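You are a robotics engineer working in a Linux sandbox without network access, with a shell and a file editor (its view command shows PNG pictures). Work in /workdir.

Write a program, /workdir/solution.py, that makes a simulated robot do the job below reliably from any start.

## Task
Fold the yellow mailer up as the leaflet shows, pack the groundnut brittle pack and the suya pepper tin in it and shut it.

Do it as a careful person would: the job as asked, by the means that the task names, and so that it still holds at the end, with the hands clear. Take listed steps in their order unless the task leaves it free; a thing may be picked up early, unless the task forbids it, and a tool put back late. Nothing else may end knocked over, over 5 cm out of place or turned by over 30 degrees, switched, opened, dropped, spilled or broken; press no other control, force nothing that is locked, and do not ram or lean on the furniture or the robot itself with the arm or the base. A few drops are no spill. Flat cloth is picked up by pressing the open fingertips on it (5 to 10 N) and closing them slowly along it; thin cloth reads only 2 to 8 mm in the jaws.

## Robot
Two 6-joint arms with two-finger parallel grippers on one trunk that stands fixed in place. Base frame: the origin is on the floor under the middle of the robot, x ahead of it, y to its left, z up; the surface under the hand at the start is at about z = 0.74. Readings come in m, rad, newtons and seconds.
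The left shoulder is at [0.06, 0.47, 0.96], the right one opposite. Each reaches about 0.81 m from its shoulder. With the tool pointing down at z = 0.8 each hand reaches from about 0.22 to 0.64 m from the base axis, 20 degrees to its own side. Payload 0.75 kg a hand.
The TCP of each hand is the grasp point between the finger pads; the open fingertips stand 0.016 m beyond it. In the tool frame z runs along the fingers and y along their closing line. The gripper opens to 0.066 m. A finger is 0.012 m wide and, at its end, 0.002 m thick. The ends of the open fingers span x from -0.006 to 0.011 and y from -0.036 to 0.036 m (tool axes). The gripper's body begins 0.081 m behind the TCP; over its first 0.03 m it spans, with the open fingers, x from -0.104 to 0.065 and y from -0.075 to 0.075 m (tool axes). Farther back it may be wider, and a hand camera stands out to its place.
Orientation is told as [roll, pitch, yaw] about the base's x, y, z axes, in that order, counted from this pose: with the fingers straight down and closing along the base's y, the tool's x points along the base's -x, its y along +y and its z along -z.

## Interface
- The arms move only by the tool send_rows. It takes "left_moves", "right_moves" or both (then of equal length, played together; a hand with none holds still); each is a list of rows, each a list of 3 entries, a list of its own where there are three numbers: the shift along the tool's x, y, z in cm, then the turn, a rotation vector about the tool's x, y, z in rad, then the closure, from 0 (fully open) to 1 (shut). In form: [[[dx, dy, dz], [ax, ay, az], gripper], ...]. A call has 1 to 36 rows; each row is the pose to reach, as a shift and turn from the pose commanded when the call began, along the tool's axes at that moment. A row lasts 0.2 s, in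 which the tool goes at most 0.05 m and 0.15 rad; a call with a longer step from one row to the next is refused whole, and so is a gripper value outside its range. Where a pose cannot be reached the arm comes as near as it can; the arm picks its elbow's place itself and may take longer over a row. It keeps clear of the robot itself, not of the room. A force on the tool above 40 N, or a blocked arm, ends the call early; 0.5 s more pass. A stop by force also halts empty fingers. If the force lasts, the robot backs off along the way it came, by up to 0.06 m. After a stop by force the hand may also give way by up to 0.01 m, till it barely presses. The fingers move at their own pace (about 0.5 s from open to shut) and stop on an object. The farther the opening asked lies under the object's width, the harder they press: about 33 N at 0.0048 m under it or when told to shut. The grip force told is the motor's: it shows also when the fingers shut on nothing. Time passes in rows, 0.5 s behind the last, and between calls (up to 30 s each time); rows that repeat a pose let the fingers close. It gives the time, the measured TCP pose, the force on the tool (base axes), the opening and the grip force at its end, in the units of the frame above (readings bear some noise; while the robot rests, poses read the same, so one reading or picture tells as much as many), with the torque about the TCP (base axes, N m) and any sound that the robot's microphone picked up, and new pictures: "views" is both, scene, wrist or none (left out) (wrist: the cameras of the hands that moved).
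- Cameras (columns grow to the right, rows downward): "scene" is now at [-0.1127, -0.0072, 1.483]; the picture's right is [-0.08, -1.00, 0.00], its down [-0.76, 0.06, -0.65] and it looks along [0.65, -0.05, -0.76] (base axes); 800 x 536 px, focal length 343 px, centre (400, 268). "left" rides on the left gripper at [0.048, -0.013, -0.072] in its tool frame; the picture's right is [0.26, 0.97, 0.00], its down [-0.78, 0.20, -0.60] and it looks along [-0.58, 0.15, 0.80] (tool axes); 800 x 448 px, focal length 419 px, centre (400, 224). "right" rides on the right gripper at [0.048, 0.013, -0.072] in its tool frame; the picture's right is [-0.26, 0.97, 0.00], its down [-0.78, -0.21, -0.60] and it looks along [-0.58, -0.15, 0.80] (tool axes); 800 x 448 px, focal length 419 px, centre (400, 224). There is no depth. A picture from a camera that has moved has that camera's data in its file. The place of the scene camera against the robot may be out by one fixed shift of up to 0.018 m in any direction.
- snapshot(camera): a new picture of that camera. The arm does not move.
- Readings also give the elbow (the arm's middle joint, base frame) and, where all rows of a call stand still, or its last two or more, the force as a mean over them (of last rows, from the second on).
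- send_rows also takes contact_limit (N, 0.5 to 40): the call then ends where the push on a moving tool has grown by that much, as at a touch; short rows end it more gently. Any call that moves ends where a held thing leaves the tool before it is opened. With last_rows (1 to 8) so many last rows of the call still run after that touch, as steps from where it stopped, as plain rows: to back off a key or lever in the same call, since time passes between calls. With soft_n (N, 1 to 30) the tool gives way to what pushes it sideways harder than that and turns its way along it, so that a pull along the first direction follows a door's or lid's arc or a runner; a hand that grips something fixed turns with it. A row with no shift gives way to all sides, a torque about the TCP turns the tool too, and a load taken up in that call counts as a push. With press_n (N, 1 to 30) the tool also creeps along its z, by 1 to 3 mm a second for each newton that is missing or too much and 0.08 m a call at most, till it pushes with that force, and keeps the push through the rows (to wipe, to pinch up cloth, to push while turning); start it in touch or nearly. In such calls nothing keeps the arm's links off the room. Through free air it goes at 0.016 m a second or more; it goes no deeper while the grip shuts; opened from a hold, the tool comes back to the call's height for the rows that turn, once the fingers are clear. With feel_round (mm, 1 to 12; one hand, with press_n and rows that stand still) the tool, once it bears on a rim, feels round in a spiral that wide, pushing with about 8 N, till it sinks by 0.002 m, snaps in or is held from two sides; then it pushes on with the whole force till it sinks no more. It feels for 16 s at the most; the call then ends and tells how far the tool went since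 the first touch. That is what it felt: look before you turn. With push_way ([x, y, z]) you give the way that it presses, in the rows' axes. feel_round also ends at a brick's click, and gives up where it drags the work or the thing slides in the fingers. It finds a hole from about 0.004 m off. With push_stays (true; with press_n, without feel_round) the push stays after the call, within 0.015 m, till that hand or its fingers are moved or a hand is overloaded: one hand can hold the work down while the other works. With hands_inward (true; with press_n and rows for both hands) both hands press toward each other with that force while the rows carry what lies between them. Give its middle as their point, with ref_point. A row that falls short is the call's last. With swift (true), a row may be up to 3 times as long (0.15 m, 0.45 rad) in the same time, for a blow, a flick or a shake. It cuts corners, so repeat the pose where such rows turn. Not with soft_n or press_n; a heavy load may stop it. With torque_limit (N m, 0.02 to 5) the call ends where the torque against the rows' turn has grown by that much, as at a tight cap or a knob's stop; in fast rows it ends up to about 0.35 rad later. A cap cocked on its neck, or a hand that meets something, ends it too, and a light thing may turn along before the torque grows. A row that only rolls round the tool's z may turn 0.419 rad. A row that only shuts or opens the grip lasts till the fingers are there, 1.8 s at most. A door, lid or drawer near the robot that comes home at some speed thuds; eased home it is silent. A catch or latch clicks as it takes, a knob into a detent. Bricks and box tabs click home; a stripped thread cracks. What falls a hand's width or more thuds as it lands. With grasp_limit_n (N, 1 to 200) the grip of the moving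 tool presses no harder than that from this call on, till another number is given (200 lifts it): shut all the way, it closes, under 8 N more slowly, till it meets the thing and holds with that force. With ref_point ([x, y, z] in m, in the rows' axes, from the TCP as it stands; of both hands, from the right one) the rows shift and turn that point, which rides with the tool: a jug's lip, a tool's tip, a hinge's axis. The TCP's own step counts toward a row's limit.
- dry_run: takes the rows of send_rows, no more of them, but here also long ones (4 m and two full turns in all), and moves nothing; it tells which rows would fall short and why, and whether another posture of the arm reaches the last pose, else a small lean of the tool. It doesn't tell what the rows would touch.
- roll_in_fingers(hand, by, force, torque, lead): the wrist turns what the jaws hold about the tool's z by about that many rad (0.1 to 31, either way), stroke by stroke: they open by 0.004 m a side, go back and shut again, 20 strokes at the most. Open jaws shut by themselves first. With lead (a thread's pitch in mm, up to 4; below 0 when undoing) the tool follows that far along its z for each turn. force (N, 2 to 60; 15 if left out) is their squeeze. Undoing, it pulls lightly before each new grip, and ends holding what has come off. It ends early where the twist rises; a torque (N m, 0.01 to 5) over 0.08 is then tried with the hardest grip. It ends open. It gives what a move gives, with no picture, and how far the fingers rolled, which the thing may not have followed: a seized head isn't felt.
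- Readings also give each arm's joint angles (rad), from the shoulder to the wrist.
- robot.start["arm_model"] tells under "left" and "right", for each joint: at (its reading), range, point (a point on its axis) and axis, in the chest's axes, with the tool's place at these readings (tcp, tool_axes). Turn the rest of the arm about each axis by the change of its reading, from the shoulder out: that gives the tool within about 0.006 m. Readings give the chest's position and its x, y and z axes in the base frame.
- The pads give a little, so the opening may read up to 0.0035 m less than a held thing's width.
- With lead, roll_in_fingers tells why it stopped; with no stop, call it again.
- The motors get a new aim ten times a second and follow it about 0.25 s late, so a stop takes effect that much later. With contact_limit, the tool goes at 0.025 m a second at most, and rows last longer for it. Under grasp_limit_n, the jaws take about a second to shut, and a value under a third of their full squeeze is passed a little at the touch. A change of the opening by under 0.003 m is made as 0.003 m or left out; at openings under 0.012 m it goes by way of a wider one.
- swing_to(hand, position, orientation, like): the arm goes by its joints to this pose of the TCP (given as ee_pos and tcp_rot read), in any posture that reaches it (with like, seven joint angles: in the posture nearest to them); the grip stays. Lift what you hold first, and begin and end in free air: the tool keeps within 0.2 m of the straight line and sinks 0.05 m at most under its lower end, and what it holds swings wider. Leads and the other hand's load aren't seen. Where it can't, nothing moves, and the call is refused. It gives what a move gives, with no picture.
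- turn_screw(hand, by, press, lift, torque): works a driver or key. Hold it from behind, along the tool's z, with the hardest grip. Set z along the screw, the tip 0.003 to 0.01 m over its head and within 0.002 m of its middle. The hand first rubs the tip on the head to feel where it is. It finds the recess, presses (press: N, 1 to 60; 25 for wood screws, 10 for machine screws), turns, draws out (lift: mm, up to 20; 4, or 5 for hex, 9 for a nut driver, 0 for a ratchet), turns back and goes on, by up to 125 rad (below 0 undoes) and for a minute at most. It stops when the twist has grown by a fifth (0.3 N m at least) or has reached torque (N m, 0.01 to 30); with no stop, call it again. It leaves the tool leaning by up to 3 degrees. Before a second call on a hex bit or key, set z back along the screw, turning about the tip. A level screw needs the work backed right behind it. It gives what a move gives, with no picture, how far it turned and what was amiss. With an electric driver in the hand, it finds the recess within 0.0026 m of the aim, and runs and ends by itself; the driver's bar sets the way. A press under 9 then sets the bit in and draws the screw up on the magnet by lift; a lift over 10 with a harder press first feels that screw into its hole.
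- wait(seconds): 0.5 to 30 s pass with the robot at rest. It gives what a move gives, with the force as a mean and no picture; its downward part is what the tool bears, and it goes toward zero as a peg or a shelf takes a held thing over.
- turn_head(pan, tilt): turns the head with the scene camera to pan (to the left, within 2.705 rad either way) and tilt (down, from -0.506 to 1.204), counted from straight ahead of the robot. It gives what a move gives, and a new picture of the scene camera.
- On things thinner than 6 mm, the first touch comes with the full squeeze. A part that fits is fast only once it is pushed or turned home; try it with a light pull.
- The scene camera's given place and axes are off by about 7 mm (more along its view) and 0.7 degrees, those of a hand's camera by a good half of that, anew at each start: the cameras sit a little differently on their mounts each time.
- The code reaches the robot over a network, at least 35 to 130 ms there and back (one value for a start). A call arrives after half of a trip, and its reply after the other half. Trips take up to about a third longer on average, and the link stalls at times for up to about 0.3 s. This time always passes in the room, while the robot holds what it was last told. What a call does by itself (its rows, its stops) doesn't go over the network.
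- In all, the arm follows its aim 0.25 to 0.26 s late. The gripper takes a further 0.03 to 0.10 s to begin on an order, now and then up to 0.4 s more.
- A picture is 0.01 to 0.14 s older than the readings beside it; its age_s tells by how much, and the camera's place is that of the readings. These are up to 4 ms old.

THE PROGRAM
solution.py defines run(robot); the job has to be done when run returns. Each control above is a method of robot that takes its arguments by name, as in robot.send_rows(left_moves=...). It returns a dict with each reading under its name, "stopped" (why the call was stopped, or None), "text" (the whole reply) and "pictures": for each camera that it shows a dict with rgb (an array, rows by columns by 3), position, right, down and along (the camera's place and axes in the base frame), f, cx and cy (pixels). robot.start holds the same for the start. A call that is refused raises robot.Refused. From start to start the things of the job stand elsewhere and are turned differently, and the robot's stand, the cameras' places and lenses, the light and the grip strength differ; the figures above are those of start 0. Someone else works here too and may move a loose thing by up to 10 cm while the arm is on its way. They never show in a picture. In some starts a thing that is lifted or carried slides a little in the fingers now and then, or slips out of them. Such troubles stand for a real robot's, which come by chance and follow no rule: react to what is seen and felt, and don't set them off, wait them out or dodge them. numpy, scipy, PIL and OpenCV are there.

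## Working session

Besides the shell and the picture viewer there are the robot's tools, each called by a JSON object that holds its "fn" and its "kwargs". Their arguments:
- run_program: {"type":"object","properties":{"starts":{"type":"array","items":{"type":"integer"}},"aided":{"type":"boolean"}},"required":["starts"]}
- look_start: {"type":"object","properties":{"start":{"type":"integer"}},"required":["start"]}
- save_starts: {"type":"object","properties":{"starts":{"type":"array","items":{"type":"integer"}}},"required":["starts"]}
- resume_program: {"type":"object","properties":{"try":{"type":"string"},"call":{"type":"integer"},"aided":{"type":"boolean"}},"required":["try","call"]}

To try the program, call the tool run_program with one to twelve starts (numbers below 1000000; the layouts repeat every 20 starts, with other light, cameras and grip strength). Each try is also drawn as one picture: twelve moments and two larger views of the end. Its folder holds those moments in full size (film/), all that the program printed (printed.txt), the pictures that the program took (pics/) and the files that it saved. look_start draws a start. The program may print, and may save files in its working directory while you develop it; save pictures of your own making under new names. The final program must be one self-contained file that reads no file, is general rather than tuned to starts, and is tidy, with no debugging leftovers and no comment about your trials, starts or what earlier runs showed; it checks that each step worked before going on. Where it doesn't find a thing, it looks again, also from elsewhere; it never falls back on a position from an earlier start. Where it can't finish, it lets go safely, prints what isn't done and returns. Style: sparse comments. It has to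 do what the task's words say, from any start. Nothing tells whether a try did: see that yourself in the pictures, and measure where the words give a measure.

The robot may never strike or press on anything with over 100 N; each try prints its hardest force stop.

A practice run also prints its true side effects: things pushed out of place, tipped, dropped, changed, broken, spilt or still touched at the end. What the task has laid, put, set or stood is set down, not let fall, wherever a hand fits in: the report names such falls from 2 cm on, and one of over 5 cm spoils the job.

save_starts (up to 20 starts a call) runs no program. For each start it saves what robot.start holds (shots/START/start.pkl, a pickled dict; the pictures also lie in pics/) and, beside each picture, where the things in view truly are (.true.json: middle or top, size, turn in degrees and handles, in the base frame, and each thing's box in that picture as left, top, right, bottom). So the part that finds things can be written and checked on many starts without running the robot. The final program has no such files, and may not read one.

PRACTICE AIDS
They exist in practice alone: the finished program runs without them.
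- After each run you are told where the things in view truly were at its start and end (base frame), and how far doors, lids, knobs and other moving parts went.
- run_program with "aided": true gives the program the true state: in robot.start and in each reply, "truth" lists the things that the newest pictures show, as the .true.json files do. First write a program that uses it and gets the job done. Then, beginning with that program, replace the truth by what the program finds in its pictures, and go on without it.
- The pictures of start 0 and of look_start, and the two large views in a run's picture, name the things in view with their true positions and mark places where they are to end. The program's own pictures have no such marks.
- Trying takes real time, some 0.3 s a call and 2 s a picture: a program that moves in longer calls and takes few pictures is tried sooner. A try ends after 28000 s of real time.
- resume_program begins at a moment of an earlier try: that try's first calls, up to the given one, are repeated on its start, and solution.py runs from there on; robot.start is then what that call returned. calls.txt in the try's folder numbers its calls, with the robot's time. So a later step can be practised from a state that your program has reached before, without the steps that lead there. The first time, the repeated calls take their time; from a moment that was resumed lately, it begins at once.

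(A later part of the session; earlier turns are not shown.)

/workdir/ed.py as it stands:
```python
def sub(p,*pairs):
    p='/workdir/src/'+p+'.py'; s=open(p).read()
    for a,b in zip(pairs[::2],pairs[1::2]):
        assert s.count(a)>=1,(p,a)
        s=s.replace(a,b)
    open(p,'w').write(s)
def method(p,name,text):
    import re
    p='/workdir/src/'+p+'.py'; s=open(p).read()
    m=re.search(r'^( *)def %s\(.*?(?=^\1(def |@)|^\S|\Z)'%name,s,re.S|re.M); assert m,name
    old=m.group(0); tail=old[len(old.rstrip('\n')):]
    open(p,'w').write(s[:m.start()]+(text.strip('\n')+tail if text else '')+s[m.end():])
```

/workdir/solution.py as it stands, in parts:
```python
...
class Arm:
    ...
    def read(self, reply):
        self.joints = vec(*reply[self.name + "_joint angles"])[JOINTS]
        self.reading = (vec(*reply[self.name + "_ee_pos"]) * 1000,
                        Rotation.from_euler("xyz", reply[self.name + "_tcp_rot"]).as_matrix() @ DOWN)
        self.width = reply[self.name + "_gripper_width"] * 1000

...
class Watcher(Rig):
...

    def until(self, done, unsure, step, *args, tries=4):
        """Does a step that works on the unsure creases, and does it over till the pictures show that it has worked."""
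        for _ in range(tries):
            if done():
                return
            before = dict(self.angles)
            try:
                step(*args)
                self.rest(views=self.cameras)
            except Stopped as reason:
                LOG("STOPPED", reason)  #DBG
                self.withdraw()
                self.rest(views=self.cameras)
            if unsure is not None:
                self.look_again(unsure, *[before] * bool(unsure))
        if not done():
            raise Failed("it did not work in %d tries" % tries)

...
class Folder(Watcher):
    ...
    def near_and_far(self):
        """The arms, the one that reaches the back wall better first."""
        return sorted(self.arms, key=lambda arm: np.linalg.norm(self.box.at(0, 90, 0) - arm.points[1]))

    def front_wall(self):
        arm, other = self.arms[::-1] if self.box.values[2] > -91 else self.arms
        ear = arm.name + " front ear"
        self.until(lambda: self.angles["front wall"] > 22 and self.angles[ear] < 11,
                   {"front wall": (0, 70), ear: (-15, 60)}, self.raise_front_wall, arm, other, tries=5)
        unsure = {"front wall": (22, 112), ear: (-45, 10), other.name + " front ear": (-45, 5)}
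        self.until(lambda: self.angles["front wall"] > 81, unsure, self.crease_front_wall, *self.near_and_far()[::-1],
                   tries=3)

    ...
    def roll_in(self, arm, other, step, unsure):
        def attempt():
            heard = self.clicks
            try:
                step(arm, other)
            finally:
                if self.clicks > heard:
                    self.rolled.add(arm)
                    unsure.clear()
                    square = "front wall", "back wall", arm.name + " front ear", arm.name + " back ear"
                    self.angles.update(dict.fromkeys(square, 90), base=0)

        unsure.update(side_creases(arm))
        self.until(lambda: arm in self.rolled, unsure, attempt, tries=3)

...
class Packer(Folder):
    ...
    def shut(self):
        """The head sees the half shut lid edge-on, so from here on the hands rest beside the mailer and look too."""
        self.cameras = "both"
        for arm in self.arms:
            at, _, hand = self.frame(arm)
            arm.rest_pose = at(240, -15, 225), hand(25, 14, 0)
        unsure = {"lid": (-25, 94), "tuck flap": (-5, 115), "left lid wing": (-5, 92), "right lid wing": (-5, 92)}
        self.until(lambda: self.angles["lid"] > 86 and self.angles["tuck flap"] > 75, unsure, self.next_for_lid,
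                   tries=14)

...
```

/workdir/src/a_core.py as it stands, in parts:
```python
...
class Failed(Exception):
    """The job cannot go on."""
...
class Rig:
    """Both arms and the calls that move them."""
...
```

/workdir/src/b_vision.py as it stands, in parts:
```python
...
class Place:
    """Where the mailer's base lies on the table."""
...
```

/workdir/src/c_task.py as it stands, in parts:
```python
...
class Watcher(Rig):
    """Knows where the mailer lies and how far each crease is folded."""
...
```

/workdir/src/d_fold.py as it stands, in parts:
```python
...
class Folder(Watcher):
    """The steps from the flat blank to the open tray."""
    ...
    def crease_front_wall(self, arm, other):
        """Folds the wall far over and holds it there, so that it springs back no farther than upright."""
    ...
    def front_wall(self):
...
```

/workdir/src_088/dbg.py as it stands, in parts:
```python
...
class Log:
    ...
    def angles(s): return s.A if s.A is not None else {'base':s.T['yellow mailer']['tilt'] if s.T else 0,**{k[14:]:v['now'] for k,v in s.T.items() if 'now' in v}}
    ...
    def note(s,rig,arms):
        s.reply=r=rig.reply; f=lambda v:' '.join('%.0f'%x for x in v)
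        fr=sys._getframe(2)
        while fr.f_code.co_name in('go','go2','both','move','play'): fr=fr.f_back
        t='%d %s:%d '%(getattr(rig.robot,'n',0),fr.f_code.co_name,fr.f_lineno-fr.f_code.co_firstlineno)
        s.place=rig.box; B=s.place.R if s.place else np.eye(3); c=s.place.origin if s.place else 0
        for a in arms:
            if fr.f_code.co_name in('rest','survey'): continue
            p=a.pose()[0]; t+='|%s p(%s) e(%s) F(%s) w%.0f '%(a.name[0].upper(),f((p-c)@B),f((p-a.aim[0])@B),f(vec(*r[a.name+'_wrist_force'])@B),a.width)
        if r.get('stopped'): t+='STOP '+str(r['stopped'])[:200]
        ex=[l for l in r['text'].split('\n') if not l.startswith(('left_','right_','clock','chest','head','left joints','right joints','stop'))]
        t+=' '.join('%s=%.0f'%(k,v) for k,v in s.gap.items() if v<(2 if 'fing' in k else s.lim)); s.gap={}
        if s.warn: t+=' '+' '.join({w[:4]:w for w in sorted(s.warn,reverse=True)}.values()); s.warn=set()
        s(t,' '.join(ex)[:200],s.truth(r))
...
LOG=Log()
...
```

```bash
cd /workdir && ./lg 089_start154 230 | sed -n '/checkpoint 4/,/STOPPED/p' | grep "clamp\|look\|crease_ears" | sed 's/STOP stopped in row \([0-9]*\).*/STOP r\1/' | cut -c1-170 | tail -22;  ./lg 089_start149 200 | sed -n '/checkpoint 1/,/checkpoint 2/p' | grep -i "pack\|STOP\|take_up" | cut -c1-150 | tail -22
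```

```text
76 clamp_front_wall:8 |L p(-35 -61 9) e(-0 -2 -1) F(-5 -3 3) w9   
77 clamp_front_wall:9 |L p(-34 -59 6) e(1 1 1) F(-9 -5 12) w2   # M(358 -15 742)y-91 t0 F=88 
78 clamp_front_wall:10 |L p(-34 -59 5) e(1 0 0) F(-5 -4 24) w2   
88 crease_ears:8 |L p(-32 -58 5) e(3 1 1) F(-1 -0 3) w2   # M(359 -16 742)y-91 t0 
89 crease_ears:9 |L p(-32 -58 5) e(3 2 1) F(-1 -0 0) w26   # M(360 -17 742)y-91 t0 
90 crease_ears:10 |L p(-78 -64 129) e(1 -1 2) F(6 4 -2) w26   
  look1 r0 q0.95 o0.91 (365 -15 -90) d(0.1 -0.6 0.1) rfe=91/91 rbe=3/3 F=87/88
92 clamp_front_wall:5 |L p(-58 -65 131) e(1 -1 0) F(-6 -4 1) w36   
  look2 r0 q0.89 o0.96 (364 -15 -90) d(0.6 -1.1 0.3) 
93 clamp_front_wall:7 |L p(-43 -60 61) e(-3 1 2) F(-6 -4 2) w36   
94 clamp_front_wall:8 |L p(-33 -58 11) e(2 1 1) F(-5 -4 3) w10   
95 clamp_front_wall:9 |L p(-33 -58 6) e(2 2 1) F(-6 -3 9) w2   # M(362 -17 742)y-91 t0 
96 clamp_front_wall:10 |L p(-33 -57 6) e(2 2 1) F(-4 -2 21) w2   
102 crease_ears:8 |L p(-34 -58 5) e(1 2 0) F(-3 -2 4) w2   
103 crease_ears:9 |L p(-32 -58 6) e(3 1 1) F(-2 -2 1) w26   
104 crease_ears:10 |L p(-78 -63 126) e(2 1 -1) F(7 4 -2) w26   
  look1 r0 q0.96 o0.91 (367 -15 -90) d(0.6 -0.2 0.2) rfe=92/91 rbe=90/89 F=87/88
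106 clamp_front_wall:5 |R p(59 -62 131) e(0 1 1) F(5 -4 0) w38   
  look2 r0 q0.95 o0.91 (367 -15 -90) d(0.8 0.4 0.4) 
107 clamp_front_wall:7 |R p(42 -59 60) e(1 2 0) F(5 -3 2) w38   
108 clamp_front_wall:8 |R p(36 -59 10) e(1 0 -0) F(5 -2 3) w10   
109 clamp_front_wall:9 |R p(35 -58 5) e(-0 1 0) F(0 -0 -0) w2 STOP r4
18 take_up:15 |L p(-216 175 5) e(-0 -3 -1) F(-1 0 3) w66   
19 take_up:16 |L p(-217 175 5) e(-1 -2 -1) F(0 -0 6) w51   
  locate pack [ 520. -167.   -6.] share 0.71 d(2.6 0.2 -2) z0 tilt0
27 take_up:6 |R p(337 65 122) e(-2 1 2) F(2 -11 -0) w66   
28 take_up:7 |R p(338 62 64) e(0 0 -0) F(-0 1 2) w66   
  take_up pack [ 520. -166.   -5.] share 0.83 d(2.6 1.2 -1) z0 tilt0
29 take_up:15 |R p(329 47 7) e(1 0 1) F(2 -8 3) w66   
30 take_up:16 |R p(329 50 6) e(1 3 0) F(-0 -2 1) w0   
31 take_up:18 |R p(330 50 6) e(2 4 0) F(0 -2 0) w66   
STOPPED the groundnut brittle pack is not rightly in the fingers
  locate pack [ 490. -197.   16.] share 0.50 d(30.1 2.2 18) z0 tilt0
39 take_up:6 |R p(343 -25 119) e(0 -1 -1) F(2 -9 -1) w66   
40 take_up:7 |R p(342 -23 65) e(-1 1 -1) F(-1 1 3) w66   
  take_up pack [ 462. -196.   -2.] share 0.56 d(2.6 2.7 -1) z0 tilt0
STOPPED the groundnut brittle pack has been moved
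  locate pack [ 462. -198.   -2.] share 0.70 d(2.1 0.7 -1) z0 tilt0
48 take_up:6 |R p(348 7 121) e(-0 0 1) F(1 -9 -1) w66   
49 take_up:7 |R p(348 6 65) e(-0 -0 -1) F(-0 1 2) w66   
  take_up pack [ 462. -196.   -2.] share 0.83 d(2.1 2.7 -1) z0 tilt0
50 take_up:15 |R p(334 -21 6) e(-1 -1 0) F(-2 1 2) w66   
51 take_up:16 |R p(334 -23 3) e(-1 -3 -3) F(2 -5 4) w44   
  locate pack [ 397. -458.  -68.] share 0.74 d(4.3 1.7 2) z0 tilt0
```

```bash
cd /workdir && cat > x.py <<'EOF'
def experiment(job):
    play = Rig.play
    def play2(self, rows, views, **o):
        if sys._getframe(2).f_code.co_name == 'crease_front_wall' and len(rows) == 2:
            n = min(map(len, rows.values()))
            for k in range(0, n, 3):
                play(self, {a: r[k:k + 3] for a, r in rows.items()}, 'both' if k in (6, 12, 18) else 'scene')
            raise Failed('done')
        return play(self, rows, views, **o)
    Rig.play = play2
    Watcher.withdraw = lambda *a: (_ for _ in ()).throw(Failed('stop'))
    try: job.front_wall()
    except Failed as e: LOG("FAILED", e)
EOF
sed -i "s/in('go','go2','both','move','play')/in('go','go2','both','move','play','play2')/" src/dbg.py; python3 mk.py exp 3 089_start153 x.py
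```

```text
runs/089_start153 ['== checkpoint 3 call 42 t 88.9 clicks 0\n']
2021 lines
```

{"fn": "resume_program", "kwargs": {"try": "089_start153", "call": 42, "aided": true}}

```text
start 153: the program ran to its end; ended at 157 s after 32 calls; force stops 0; side effects: parcel front is still touched; parcel back is still touched; picture: runs/090_start153/film.png
truly, at the start (base frame, m): yellow mailer middle [0.322, -0.103, 0.741], turned -76.0 degrees; groundnut brittle pack middle [0.568, -0.33, 0.749], turned -158.0 degrees; yellow mailer inside top [0.326, -0.102, 0.743], turned -76.0 degrees; suya pepper tin middle [0.473, 0.302, 0.749], turned 154.0 degrees; yellow mailer left inner wall middle [0.274, 0.093, 0.741], turned to 0.0 degrees (shut 90.0, open 0.0); yellow mailer left wall top middle [0.282, 0.059, 0.741], turned to 0.0 degrees (shut 90.0, open 0.0); yellow mailer left back ear middle [0.381, 0.036, 0.741], turned to 0.0 degrees (shut 90.0, open 0.0); yellow mailer left outer wall middle [0.291, 0.024, 0.741], turned to -0.0 degrees (shut 90.0, open 0.0); yellow mailer left lid wing middle [0.472, 0.048, 0.741], turned to 0.0 degrees (shut 90.0, open 0.0); yellow mailer left front ear middle [0.206, -0.007, 0.741], turned to -0.0 degrees (shut 90.0, open 0.0); yellow mailer right outer wall middle [0.353, -0.23, 0.741], turned to -0.0 degrees (shut 90.0, open 0.0); yellow mailer back wall middle [0.411, -0.081, 0.741], turned to -0.0 degrees (shut 90.0, open 0.0); yellow mailer right wall top middle [0.362, -0.265, 0.741], turned to 0.0 degrees (shut 90.0, open 0.0); yellow mailer right inner wall middle [0.37, -0.299, 0.741], turned to 0.0 degrees (shut 90.0, open 0.0); yellow mailer right back ear middle [0.439, -0.199,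 0.741], turned to 0.0 degrees (shut 90.0, open 0.0); yellow mailer right front ear middle [0.264, -0.242, 0.741], turned to -0.0 degrees (shut 90.0, open 0.0)
truly, at the end (base frame, m): yellow mailer middle [0.363, -0.006, 0.741], turned -90.0 degrees; groundnut brittle pack middle [0.4, -0.459, 0.749], turned -158.0 degrees; yellow mailer inside top [0.367, -0.006, 0.743], turned -90.0 degrees; suya pepper tin middle [0.403, 0.457, 0.749], turned 165.0 degrees; yellow mailer back wall middle [0.455, -0.005, 0.741], turned to 0.0 degrees (shut 90.0, open 0.0); yellow mailer front wall middle [0.331, -0.006, 0.76], turned to 144.2 degrees (shut 90.0, open 0.0); yellow mailer left front ear middle [0.325, 0.114, 0.766], turned to -16.1 degrees (shut 90.0, open 0.0); yellow mailer lid middle [0.545, -0.005, 0.742], turned to 0.0 degrees (shut 90.0, open 0.0); yellow mailer left outer wall middle [0.363, 0.125, 0.742], turned to 0.1 degrees (shut 90.0, open 0.0); yellow mailer right back ear middle [0.454, -0.127, 0.742], turned to 0.1 degrees (shut 90.0, open 0.0); yellow mailer right front ear middle [0.326, -0.126, 0.766], turned to -17.1 degrees (shut 90.0, open 0.0); yellow mailer right outer wall middle [0.364, -0.137, 0.742], turned to 0.1 degrees (shut 90.0, open 0.0); yellow mailer left wall top middle [0.363, 0.161, 0.742], turned to 0.1 degrees (shut 90.0, open 0.0); yellow mailer left lid wing middle [0.545, 0.106, 0.742], turned to 0.2 degrees (shut 90.0, open 0.0); yellow mailer right lid wing middle [0.546, -0.116, 0.742], turned to 0.1 degrees (shut 90.0, open 0.0); yellow mailer right wall top middle [0.364, -0.173, 0.742], turned to 0.8 degrees (shut 90.0, open 0.0)
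truly, parts that move: yellow mailer left inner wall turns from 90 (shut) to 0 (open) degrees: 0 at the start, 0 to 0 on the way, -0 at the end; yellow mailer left wall top turns from 90 (shut) to 0 (open) degrees: 0 at the start, 0 to 0.1 on the way, 0.1 at the end; yellow mailer left back ear turns from 90 (shut) to 0 (open) degrees: 0 at the start, 0 to 0 on the way, 0 at the end; yellow mailer left outer wall turns from 90 (shut) to 0 (open) degrees: -0 at the start, -0 to 0.3 on the way, 0.1 at the end; yellow mailer left lid wing turns from 90 (shut) to 0 (open) degrees: 0 at the start, 0 to 0.2 on the way, 0.2 at the end; yellow mailer left front ear turns from 90 (shut) to 0 (open) degrees: -0 at the start, -16.1 to -0 on the way, -16.1 at the end; yellow mailer right outer wall turns from 90 (shut) to 0 (open) degrees: -0 at the start, -0.4 to 0.1 on the way, 0.1 at the end; yellow mailer back wall turns from 90 (shut) to 0 (open) degrees: -0 at the start, -0 to 1.6 on the way, 0 at the end
The mailer is folded, packed and shut.
```

```bash
cd /workdir && ./lg 090 200 | sed -n '/pin:4/,$p' | tail -18 | sed 's/STOP stopped in row \([0-9]*\).*measured one/STOP r\1/' | cut -c1-170; ls runs/090*/pics/*.png | tail -14 | xargs -n1 basename | tr '\n' ' '
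```

```text
  look1 r0 q0.97 o0.98 (358 -4 -90) d(0.5 -0.7 -0.0) F=33/34 rfe=7/6
60 pin:4 |R p(24 62 113) e(-1 -2 1) F(5 -6 1) w0   
  look2 r0 q0.96 o0.97 (357 -3 -90) d(0.3 -1.2 -0.1) 
61 pin:6 |R p(-15 73 12) e(0 -1 -0) F(6 -5 3) w0   
62 pin:7 |R p(-16 75 4) e(-1 1 -0) F(4 -1 19) w0   
63 crease_front_wall:8 |L p(-25 -130 22) e(-1 -0 -1) F(1 0 2) w0   
64 crease_front_wall:12 |L p(-21 -124 27) e(3 -110 -1) F(-4 -5 0) w0 |R p(-16 74 4) e(-1 -0 -1) F(2 3 19) w0   # M(362 -5 741)y-90 t0 F=37 
65 crease_front_wall:12 |L p(-22 -109 41) e(2 -95 13) F(-3 -4 -1) w0 |R p(-16 74 4) e(-1 0 -1) F(5 -2 19) w0   # F=56 
66 crease_front_wall:12 |L p(-22 -91 50) e(2 -77 22) F(-6 -5 1) w0 |R p(-16 74 4) e(-1 0 -1) F(5 -1 18) w0   # M(362 -5 742)y-90 t0 F=72 
67 crease_front_wall:12 |L p(-21 -78 52) e(3 -64 25) F(-7 -6 4) w0 |R p(-16 74 4) e(-1 0 -1) F(3 2 18) w0   # M(362 -5 741)y-90 t0 F=85 
68 crease_front_wall:12 |L p(-22 -64 53) e(2 -50 25) F(10 2 -3) w0 |R p(-16 74 4) e(-1 0 -1) F(6 -1 18) w0   # M(362 -5 742)y-90 t0 F=96 
69 crease_front_wall:12 |L p(-25 -52 53) e(-1 -38 25) F(9 1 -2) w0 |R p(-16 74 4) e(-1 0 -1) F(4 -1 18) w0   # M(362 -5 743)y-90 t1 F=102 B=1 
70 crease_front_wall:12 |L p(-24 -42 52) e(0 -28 25) F(-2 -5 4) w0 |R p(-16 74 4) e(-1 0 -1) F(6 -1 19) w0   # F=112 B=2 rfe=5 
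71 crease_front_wall:12 |L p(-27 -30 44) e(-3 -16 16) F(-6 -6 3) w0 |R p(-16 74 4) e(-1 0 -1) F(8 -4 18) w0   # M(362 -5 742)y-90 t0 F=128 B=0 rfe=1 
72 crease_front_wall:12 |L p(-26 -23 36) e(-2 -9 9) F(-11 -12 12) w0 |R p(-16 74 4) e(-1 0 -0) F(3 1 20) w0   # M(362 -5 741)y-90 t0 F=139 lfe=-3 rfe=-3 
73 crease_front_wall:12 |L p(-15 -19 33) e(9 -5 6) F(-4 -9 14) w0 |R p(-15 76 4) e(-0 2 -0) F(4 -2 18) w0   # M(363 -6 741)y-90 t0 F=143 lfe=-12 rfe=-12 rt=1 
74 crease_front_wall:12 |L p(-15 -19 32) e(9 -5 4) F(-3 -7 11) w0 |R p(-15 76 4) e(-0 2 -0) F(5 -3 19) w0   # F=144 lfe=-16 rfe=-17 
FAILED done
086_right.png 086_scene.png 087_scene.png 088_left.png 088_right.png 088_scene.png 089_scene.png 090_left.png 090_right.png 090_scene.png 091_scene.png 092_scene.png 093_scene.png 094_scene.png 
```

```bash
cd /workdir && ls runs/089_start153 | grep -v look_ | tr '\n' ' '; sed -n '62,66p' runs/089_start153/calls.txt | cut -c1-200; grep -h "^[0-9]* pin:7\|crease_front_wall:12" runs/089*/log.txt runs/07[67]*/log.txt | grep -B1 "crease_front_wall:12" | grep pin | awk '{print $3,$6,$9,$10,$11,$12}' | sort | uniq -c | sort -k3 | awk '{printf "%s %s %s %s %s; ",$2,$3,$5,$6,$7}' | cut -c1-1300; for r in runs/076_start104 runs/077_start125 runs/077_start128; do grep -h "STOP " $r/log.txt | cut -c1-130; done
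```

```text
calls.txt film film.png log.txt pics printed.txt solution.py state_1.pkl state_2.pkl state_3.pkl state_4.pkl state_5.pkl state_6.pkl state_7.pkl state_8.pkl state_9.pkl state_flap_left.pkl state_flap_right.pkl state_in.pkl state_left.pkl state_right.pkl 62 140.0 s send_rows
63 144.0 s send_rows
64 149.6 s send_rows
65 151.2 s send_rows
66 153.4 s send_rows
|R 3) F(7 -5 19); |R 3) F(6 -6 19); |R 4) F(1 -1 18); |R 4) F(3 -4 17); |R 4) F(9 -8 21); |R 4) F(-1 2 16); |L 4) F(1 2 17); |R 4) F(7 -6 18); |R 4) F(8 -8 21); |L 5) F(-5 -5 20); |L 5) F(-6 -7 19); |L 5) F(-7 -5 21); |L 5) F(-3 -3 22); |L 5) F(-7 -6 20); |R 5) F(6 -6 20); |R 5) F(8 -6 22); |L 6) F(-3 -2 21); |R 6) F(5 -6 20); 
73 crease_front_wall:11 |R p(21 -41 42) e(-3 -27 15) F(-2 -1 -2) w0 |L p(18 72 6) e(3 -2 1) F(-2 -3 4) w10 STOP stopped in row 26 
112 crease_ears:7 |R p(33 -59 4) e(-2 0 -1) F(-1 0 -1) w7 STOP stopped in row 5 (right hand): the force on the tool passed its lim
86 clamp_front_wall:9 |L p(-35 -60 2) e(-0 -0 -2) F(-2 -1 0) w3 STOP stopped in row 8 (left hand): the force on the tool passed it
```

```bash
cd /workdir && cat > x.py <<'EOF'
def experiment(job):
    play = Rig.play
    def play2(self, rows, views, **o):
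        if sys._getframe(2).f_code.co_name == 'crease_front_wall' and len(rows) == 2:
            k = 0
            for n in CUTS:
                play(self, {a: r[k:n] for a, r in rows.items()}, 'both'); k = n
            raise Failed('done')
        for a, r in rows.items(): *a.told, a.grip = r[-1]
    Rig.play = play2
    Watcher.confirm = lambda s: 0; Folder.straighten = lambda s: 0
    job.box = Place(357.8, -3, -90); job.angles.update({'front wall': 33})
    try: job.crease_front_wall(job.left, job.right)
    except (Failed, Stopped) as e: LOG("FAILED", e)
CUTS = (14, 20, 26, 40)
EOF
python3 mk.py exp 3 089_start153 x.py
```

```text
runs/089_start153 ['== checkpoint 3 call 42 t 88.9 clicks 0\n']
2023 lines
```

{"fn": "resume_program", "kwargs": {"try": "089_start153", "call": 63, "aided": true}}

```text
start 153: the program ran to its end; ended at 153 s after 4 calls; force stops 0; side effects: parcel front is still touched; parcel back is still touched; picture: runs/091_start153/film.png
truly, at the start (base frame, m): yellow mailer middle [0.322, -0.103, 0.741], turned -76.0 degrees; groundnut brittle pack middle [0.568, -0.33, 0.749], turned -158.0 degrees; yellow mailer inside top [0.326, -0.102, 0.743], turned -76.0 degrees; suya pepper tin middle [0.473, 0.302, 0.749], turned 154.0 degrees; yellow mailer left inner wall middle [0.274, 0.093, 0.741], turned to 0.0 degrees (shut 90.0, open 0.0); yellow mailer left wall top middle [0.282, 0.059, 0.741], turned to 0.0 degrees (shut 90.0, open 0.0); yellow mailer left back ear middle [0.381, 0.036, 0.741], turned to 0.0 degrees (shut 90.0, open 0.0); yellow mailer left outer wall middle [0.291, 0.024, 0.741], turned to -0.0 degrees (shut 90.0, open 0.0); yellow mailer left lid wing middle [0.472, 0.048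, 0.741], turned to 0.0 degrees (shut 90.0, open 0.0); yellow mailer left front ear middle [0.206, -0.007, 0.741], turned to -0.0 degrees (shut 90.0, open 0.0); yellow mailer right outer wall middle [0.353, -0.23, 0.741], turned to -0.0 degrees (shut 90.0, open 0.0); yellow mailer back wall middle [0.411, -0.081, 0.741], turned to -0.0 degrees (shut 90.0, open 0.0); yellow mailer right wall top middle [0.362, -0.265, 0.741], turned to 0.0 degrees (shut 90.0, open 0.0); yellow mailer right inner wall middle [0.37, -0.299, 0.741], turned to 0.0 degrees (shut 90.0, open 0.0); yellow mailer right back ear middle [0.439, -0.199, 0.741], turned to 0.0 degrees (shut 90.0, open 0.0); yellow mailer right front ear middle [0.264, -0.242, 0.741], turned to -0.0 degrees (shut 90.0, open 0.0)
truly, at the end (base frame, m): yellow mailer middle [0.366, -0.006, 0.741], turned -89.0 degrees; groundnut brittle pack middle [0.4, -0.459, 0.749], turned -158.0 degrees; yellow mailer inside top [0.37, -0.006, 0.743], turned -89.0 degrees; suya pepper tin middle [0.403, 0.457, 0.749], turned 165.0 degrees; yellow mailer back wall middle [0.457, -0.005, 0.741], turned to 0.0 degrees (shut 90.0, open 0.0); yellow mailer front wall middle [0.333, -0.007, 0.76], turned to 144.0 degrees (shut 90.0, open 0.0); yellow mailer left front ear middle [0.327, 0.114, 0.765], turned to -13.1 degrees (shut 90.0, open 0.0); yellow mailer lid middle [0.547, -0.004, 0.742], turned to 0.0 degrees (shut 90.0, open 0.0); yellow mailer left outer wall middle [0.364, 0.125, 0.742], turned to 0.1 degrees (shut 90.0, open 0.0); yellow mailer right back ear middle [0.457, -0.127, 0.742], turned to 0.1 degrees (shut 90.0, open 0.0); yellow mailer left wall top middle [0.364, 0.16, 0.742], turned to 0.1 degrees (shut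 90.0, open 0.0); yellow mailer right front ear middle [0.33, -0.127, 0.765], turned to -13.5 degrees (shut 90.0, open 0.0); yellow mailer right outer wall middle [0.367, -0.137, 0.742], turned to 0.1 degrees (shut 90.0, open 0.0); yellow mailer left lid wing middle [0.546, 0.107, 0.742], turned to 0.3 degrees (shut 90.0, open 0.0); yellow mailer right lid wing middle [0.549, -0.115, 0.742], turned to 0.1 degrees (shut 90.0, open 0.0); yellow mailer left inner wall middle [0.363, 0.196, 0.742], turned to 0.0 degrees (shut 90.0, open 0.0)
truly, parts that move: yellow mailer left inner wall turns from 90 (shut) to 0 (open) degrees: 0 at the start, 0 to 0 on the way, 0 at the end; yellow mailer left wall top turns from 90 (shut) to 0 (open) degrees: 0 at the start, 0 to 0.1 on the way, 0.1 at the end; yellow mailer left back ear turns from 90 (shut) to 0 (open) degrees: 0 at the start, 0 to 0 on the way, 0 at the end; yellow mailer left outer wall turns from 90 (shut) to 0 (open) degrees: -0 at the start, -0 to 0.3 on the way, 0.1 at the end; yellow mailer left lid wing turns from 90 (shut) to 0 (open) degrees: 0 at the start, 0 to 0.3 on the way, 0.3 at the end; yellow mailer left front ear turns from 90 (shut) to 0 (open) degrees: -0 at the start, -13.1 to -0 on the way, -13.1 at the end; yellow mailer right outer wall turns from 90 (shut) to 0 (open) degrees: -0 at the start, -0 to 0.1 on the way, 0.1 at the end; yellow mailer back wall turns from 90 (shut) to 0 (open) degrees: -0 at the start, -0 to 1.8 on the way, 0 at the end
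The mailer is folded, packed and shut.
```

```bash
cd /workdir && ./lg 091 200 | sed 's/STOP stopped in row \([0-9]*\).*measured one/STOP r\1/' | cut -c1-170; ls runs/091*/pics/*.png | xargs -n1 basename | tr '\n' ' '
```

```text
43 crease_front_wall:12 |L p(-23 -67 53) e(1 -53 25) F(-3 -6 3) w0 |R p(-15 75 4) e(0 1 -1) F(5 -1 20) w0   # M(363 -5 742)y-90 t0 F=95 rfe=6 
44 crease_front_wall:12 |L p(-26 -46 52) e(-2 -32 24) F(7 -1 -3) w0 |R p(-15 74 4) e(-0 0 -1) F(5 -2 18) w0   # M(363 -5 743)y-90 t2 F=108 B=2 rfe=5 
45 crease_front_wall:12 |L p(-24 -25 39) e(0 -11 11) F(-5 -8 6) w0 |R p(-14 75 4) e(1 1 -1) F(5 -0 19) w0   # M(363 -5 742)y-90 t0 F=136 B=0 lfe=-1 rfe=0 
46 crease_front_wall:12 |L p(-21 -17 32) e(3 -3 4) F(-10 -10 17) w0 |R p(-14 77 4) e(1 3 -1) F(2 2 17) w0   # M(366 -6 741)y-89 t0 F=144 lfe=-13 rfe=-13 
FAILED done
089_left.png 089_right.png 089_scene.png 090_left.png 090_right.png 090_scene.png 091_left.png 091_right.png 091_scene.png 092_left.png 092_right.png 092_scene.png 
```

```bash
cd /workdir && cat > e1.py <<'EOF'
from ed import *
import re
sub('c_task','def until(self, done, unsure, step, *args, tries=4):','def until(self, done, unsure, step, *args, tries=7):')
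for f in ('d_fold','e_pack'):
    p='/workdir/src/%s.py'%f; s=open(p).read()
    s=re.sub(r',\s+tries=(5|6|8)\)',')',s)
    s=s.replace('''*self.near_and_far()[::-1],
                   tries=3)''','*self.near_and_far()[::-1])').replace('attempt, tries=3)','attempt, tries=4)').replace('tries=14','tries=18')
    open(p,'w').write(s)
sub('c_task','tries=7','tries=8')
EOF
python3 e1.py; grep -n "tries" src/[cdef]*.py | cut -c1-150; python3 wrap.py; python3 mock.py 0 354 0 -90 | head -1; python3 mk.py final; grep -c "LOG\|truth" solution.py; cp solution.py final_a.py
```

```text
src/c_task.py:90:    def until(self, done, unsure, step, *args, tries=8):
src/c_task.py:92:        for _ in range(tries):
src/c_task.py:106:            raise Failed("it did not work in %d tries" % tries)
src/d_fold.py:457:        self.until(lambda: arm in self.rolled, unsure, attempt, tries=4)
src/e_pack.py:334:                   tries=18)
[89, 89, 148, 78, 48, 113] 195
1823 lines
0
```

{"fn": "run_program", "kwargs": {"starts": [200,201,202,203,204,205,206,207,208,209]}}

```text
start 200: the program ran to its end; ended at 1188 s after 440 calls; force stops 1, the hardest at 40 N; side effects: none; picture: runs/092_start200/film.png
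truly, at the start (base frame, m): yellow mailer middle [0.38, -0.142, 0.741], turned -28.0 degrees; groundnut brittle pack middle [0.423, -0.402, 0.749], turned 6.0 degrees; yellow mailer inside top [0.382, -0.139, 0.743], turned -28.0 degrees; suya pepper tin middle [0.564, 0.239, 0.749], turned -50.0 degrees; yellow mailer left lid wing middle [0.368, 0.07, 0.741], turned to 0.0 degrees (shut 90.0, open 0.0); yellow mailer left back ear middle [0.316, -0.006, 0.741], turned to 0.0 degrees (shut 90.0, open 0.0); yellow mailer lid middle [0.465, 0.018, 0.741], turned to -0.0 degrees (shut 90.0, open 0.0); yellow mailer back wall middle [0.423, -0.061, 0.741], turned to -0.0 degrees (shut 90.0, open 0.0); yellow mailer left outer wall middle [0.265, -0.081, 0.741], turned to -0.0 degrees (shut 90.0, open 0.0); yellow mailer tuck flap middle [0.506, 0.094, 0.741], turned to -0.0 degrees (shut 90.0, open 0.0); yellow mailer left wall top middle [0.233, -0.064, 0.741], turned to 0.0 degrees (shut 90.0, open 0.0); yellow mailer front wall middle [0.338, -0.223, 0.741], turned to 0.0 degrees (shut 90.0, open 0.0); yellow mailer left inner wall middle [0.202, -0.048, 0.741], turned to 0.0 degrees (shut 90.0, open 0.0); yellow mailer right front ear middle [0.445, -0.279, 0.741], turned to -0.0 degrees (shut 90.0, open 0.0); yellow mailer left front ear middle [0.231, -0.165, 0.741], turned to -0.0 degrees (shut 90.0, open 0.0); yellow mailer right lid wing middle [0.564, -0.034, 0.741], turned to 0.0 degrees (shut 90.0, open 0.0)
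truly, at the end (base frame, m): yellow mailer middle [0.355, 0.005, 0.741], turned -92.0 degrees; groundnut brittle pack middle [0.365, -0.034, 0.752], turned 1.0 degrees; yellow mailer inside top [0.359, 0.005, 0.743], turned -92.0 degrees; suya pepper tin middle [0.364, 0.036, 0.752], turned -63.0 degrees; yellow mailer left wall top middle [0.359, 0.1, 0.807], turned to 82.9 degrees (shut 90.0, open 0.0); yellow mailer right wall top middle [0.351, -0.09, 0.807], turned to 80.7 degrees (shut 90.0, open 0.0); yellow mailer left lid wing middle [0.354, 0.093, 0.804], turned to 88.6 degrees (shut 90.0, open 0.0); yellow mailer right lid wing middle [0.347, -0.082, 0.803], turned to 88.6 degrees (shut 90.0, open 0.0); yellow mailer left outer wall middle [0.359, 0.103, 0.774], turned to 89.6 degrees (shut 90.0, open 0.0); yellow mailer left inner wall middle [0.359, 0.096, 0.775], turned to 96.5 degrees (shut 90.0, open 0.0); yellow mailer right outer wall middle [0.351, -0.094, 0.774], turned to 89.6 degrees (shut 90.0, open 0.0); yellow mailer right inner wall middle [0.351, -0.086, 0.776], turned to 98.6 degrees (shut 90.0, open 0.0); yellow mailer tuck flap middle [0.293, 0.008, 0.872], turned to -44.2 degrees (shut 90.0, open 0.0); yellow mailer lid middle [0.359, 0.005, 0.826], turned to 69.6 degrees (shut 90.0, open 0.0); yellow mailer front wall middle [0.296, 0.007, 0.774], turned to 89.4 degrees (shut 90.0, open 0.0); yellow mailer back wall middle [0.414, 0.002, 0.774], turned to 90.6 degrees (shut 90.0, open 0.0)
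truly, parts that move: yellow mailer left lid wing turns from 90 (shut) to 0 (open) degrees: 0 at the start, -3.6 to 89.9 on the way, 88.6 at the end; yellow mailer left back ear turns from 90 (shut) to 0 (open) degrees: 0 at the start, 0 to 168.1 on the way, 89.5 at the end; yellow mailer lid turns from 90 (shut) to 0 (open) degrees: -0 at the start, -34.1 to 91.5 on the way, 69.6 at the end; yellow mailer back wall turns from 90 (shut) to 0 (open) degrees: -0 at the start, -0.1 to 92.3 on the way, 90.6 at the end; yellow mailer left outer wall turns from 90 (shut) to 0 (open) degrees: -0 at the start, -0 to 90.4 on the way, 89.6 at the end; yellow mailer tuck flap turns from 90 (shut) to 0 (open) degrees: -0 at the start, -77.4 to 0.2 on the way, -44.2 at the end; yellow mailer left wall top turns from 90 (shut) to 0 (open) degrees: 0 at the start, -0.1 to 98.2 on the way, 82.9 at the end; yellow mailer front wall turns from 90 (shut) to 0 (open) degrees: 0 at the start, 0 to 151.5 on the way, 89.4 at the end
Could not fold the lid's wings and flap and shut it: it did not work in 18 tries. Not done: fold the lid's wings and flap and shut it.

start 201: the program ran to its end; ended at 667 s after 235 calls; force stops 0; side effects: none; picture: runs/092_start201/film.png
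truly, at the start (base frame, m): yellow mailer middle [0.319, 0.087, 0.741], turned -100.0 degrees; groundnut brittle pack middle [0.526, -0.193, 0.749], turned -97.0 degrees; yellow mailer inside top [0.323, 0.086, 0.743], turned -100.0 degrees; suya pepper tin middle [0.56, 0.285, 0.749], turned 7.0 degrees; yellow mailer left outer wall middle [0.341, 0.216, 0.741], turned to -0.0 degrees (shut 90.0, open 0.0); yellow mailer left front ear middle [0.25, 0.221, 0.741], turned to -0.0 degrees (shut 90.0, open 0.0); yellow mailer left wall top middle [0.347, 0.251, 0.741], turned to 0.0 degrees (shut 90.0, open 0.0); yellow mailer front wall middle [0.229, 0.102, 0.741], turned to 0.0 degrees (shut 90.0, open 0.0); yellow mailer left back ear middle [0.428, 0.191, 0.741], turned to 0.0 degrees (shut 90.0, open 0.0); yellow mailer left inner wall middle [0.353, 0.286, 0.741], turned to 0.0 degrees (shut 90.0, open 0.0); yellow mailer back wall middle [0.409, 0.071, 0.741], turned to -0.0 degrees (shut 90.0, open 0.0); yellow mailer right outer wall middle [0.297, -0.042, 0.741], turned to -0.0 degrees (shut 90.0, open 0.0); yellow mailer right front ear middle [0.21, -0.018, 0.741], turned to -0.0 degrees (shut 90.0, open 0.0); yellow mailer left lid wing middle [0.517, 0.166, 0.741], turned to 0.0 degrees (shut 90.0, open 0.0); yellow mailer lid middle [0.498, 0.056, 0.741], turned to -0.0 degrees (shut 90.0, open 0.0); yellow mailer right back ear middle [0.387, -0.048, 0.741], turned to 0.0 degrees (shut 90.0, open 0.0)
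truly, at the end (base frame, m): yellow mailer left wall top middle [0.375, 0.089, 0.807], turned to 82.6 degrees (shut 90.0, open 0.0); yellow mailer right wall top middle [0.37, -0.101, 0.807], turned to 80.5 degrees (shut 90.0, open 0.0); yellow mailer left outer wall middle [0.375, 0.092, 0.774], turned to 89.6 degrees (shut 90.0, open 0.0); yellow mailer right outer wall middle [0.37, -0.104, 0.774], turned to 89.6 degrees (shut 90.0, open 0.0); yellow mailer left lid wing middle [0.376, 0.081, 0.78], turned to 89.1 degrees (shut 90.0, open 0.0); yellow mailer left inner wall middle [0.375, 0.085, 0.775], turned to 96.7 degrees (shut 90.0, open 0.0); yellow mailer right lid wing middle [0.371, -0.093, 0.78], turned to 89.1 degrees (shut 90.0, open 0.0); yellow mailer right inner wall middle [0.37, -0.097, 0.776], turned to 98.8 degrees (shut 90.0, open 0.0); yellow mailer lid middle [0.373, -0.006, 0.804], turned to 91.5 degrees (shut 90.0, open 0.0); yellow mailer front wall middle [0.313, -0.005, 0.774], turned to 89.4 degrees (shut 90.0, open 0.0); yellow mailer tuck flap middle [0.316, -0.005, 0.773], turned to 88.1 degrees (shut 90.0, open 0.0); yellow mailer back wall middle [0.431, -0.007, 0.774], turned to 90.8 degrees (shut 90.0, open 0.0); leaflet middle [0.739, 0.37, 0.873], turned -96.0 degrees
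truly, parts that move: yellow mailer left outer wall turns from 90 (shut) to 0 (open) degrees: -0 at the start, -0 to 90.4 on the way, 89.6 at the end; yellow mailer left front ear turns from 90 (shut) to 0 (open) degrees: -0 at the start, -39.7 to 171.2 on the way, 89.5 at the end; yellow mailer left wall top turns from 90 (shut) to 0 (open) degrees: 0 at the start, -0.1 to 98.3 on the way, 82.6 at the end; yellow mailer front wall turns from 90 (shut) to 0 (open) degrees: 0 at the start, 0 to 151.1 on the way, 89.4 at the end; yellow mailer left back ear turns from 90 (shut) to 0 (open) degrees: 0 at the start, 0 to 167.7 on the way, 89.5 at the end; yellow mailer left inner wall turns from 90 (shut) to 0 (open) degrees: 0 at the start, 0 to 106.2 on the way, 96.7 at the end; yellow mailer back wall turns from 90 (shut) to 0 (open) degrees: -0 at the start, -0.1 to 92.3 on the way, 90.8 at the end; yellow mailer right outer wall turns from 90 (shut) to 0 (open) degrees: -0 at the start, -0.1 to 90.4 on the way, 89.6 at the end
The mailer is folded, packed and shut.

start 202: the program ran to its end; ended at 725 s after 256 calls; force stops 0; side effects: none; picture: runs/092_start202/film.png
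truly, at the start (base frame, m): yellow mailer middle [0.314, -0.02, 0.741], turned -76.0 degrees; groundnut brittle pack middle [0.414, -0.39, 0.749], turned -125.0 degrees; yellow mailer inside top [0.318, -0.019, 0.743], turned -76.0 degrees; suya pepper tin middle [0.368, 0.26, 0.749], turned 120.0 degrees; yellow mailer right inner wall middle [0.364, -0.216, 0.741], turned to 0.0 degrees (shut 90.0, open 0.0); yellow mailer right wall top middle [0.355, -0.181, 0.741], turned to 0.0 degrees (shut 90.0, open 0.0); yellow mailer right outer wall middle [0.347, -0.147, 0.741], turned to -0.0 degrees (shut 90.0, open 0.0); yellow mailer left back ear middle [0.372, 0.12, 0.741], turned to 0.0 degrees (shut 90.0, open 0.0); yellow mailer right front ear middle [0.257, -0.159, 0.741], turned to -0.0 degrees (shut 90.0, open 0.0); yellow mailer left outer wall middle [0.282, 0.107, 0.741], turned to -0.0 degrees (shut 90.0, open 0.0); yellow mailer left wall top middle [0.273, 0.142, 0.741], turned to 0.0 degrees (shut 90.0, open 0.0); yellow mailer right back ear middle [0.432, -0.115, 0.741], turned to 0.0 degrees (shut 90.0, open 0.0); yellow mailer left inner wall middle [0.265, 0.176, 0.741], turned to 0.0 degrees (shut 90.0, open 0.0); yellow mailer back wall middle [0.403, 0.003, 0.741], turned to -0.0 degrees (shut 90.0, open 0.0); yellow mailer left lid wing middle [0.463, 0.133, 0.741], turned to 0.0 degrees (shut 90.0, open 0.0); yellow mailer lid middle [0.49, 0.025, 0.741], turned to -0.0 degrees (shut 90.0, open 0.0)
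truly, at the end (base frame, m): yellow mailer left wall top middle [0.373, 0.096, 0.807], turned to 80.8 degrees (shut 90.0, open 0.0); yellow mailer right wall top middle [0.375, -0.094, 0.807], turned to 82.0 degrees (shut 90.0, open 0.0); yellow mailer left outer wall middle [0.373, 0.1, 0.774], turned to 89.6 degrees (shut 90.0, open 0.0); yellow mailer left lid wing middle [0.374, 0.089, 0.78], turned to 89.1 degrees (shut 90.0, open 0.0); yellow mailer left inner wall middle [0.373, 0.093, 0.776], turned to 98.5 degrees (shut 90.0, open 0.0); yellow mailer right outer wall middle [0.375, -0.097, 0.774], turned to 89.6 degrees (shut 90.0, open 0.0); yellow mailer right lid wing middle [0.376, -0.086, 0.78], turned to 89.1 degrees (shut 90.0, open 0.0); yellow mailer right inner wall middle [0.375, -0.09, 0.775], turned to 97.3 degrees (shut 90.0, open 0.0); yellow mailer lid middle [0.375, 0.001, 0.804], turned to 91.4 degrees (shut 90.0, open 0.0); yellow mailer front wall middle [0.315, 0.001, 0.774], turned to 89.4 degrees (shut 90.0, open 0.0); yellow mailer tuck flap middle [0.318, 0.001, 0.773], turned to 88.2 degrees (shut 90.0, open 0.0); yellow mailer back wall middle [0.433, 0.002, 0.774], turned to 90.9 degrees (shut 90.0, open 0.0); leaflet middle [0.663, 0.337, 0.873], turned -75.0 degrees
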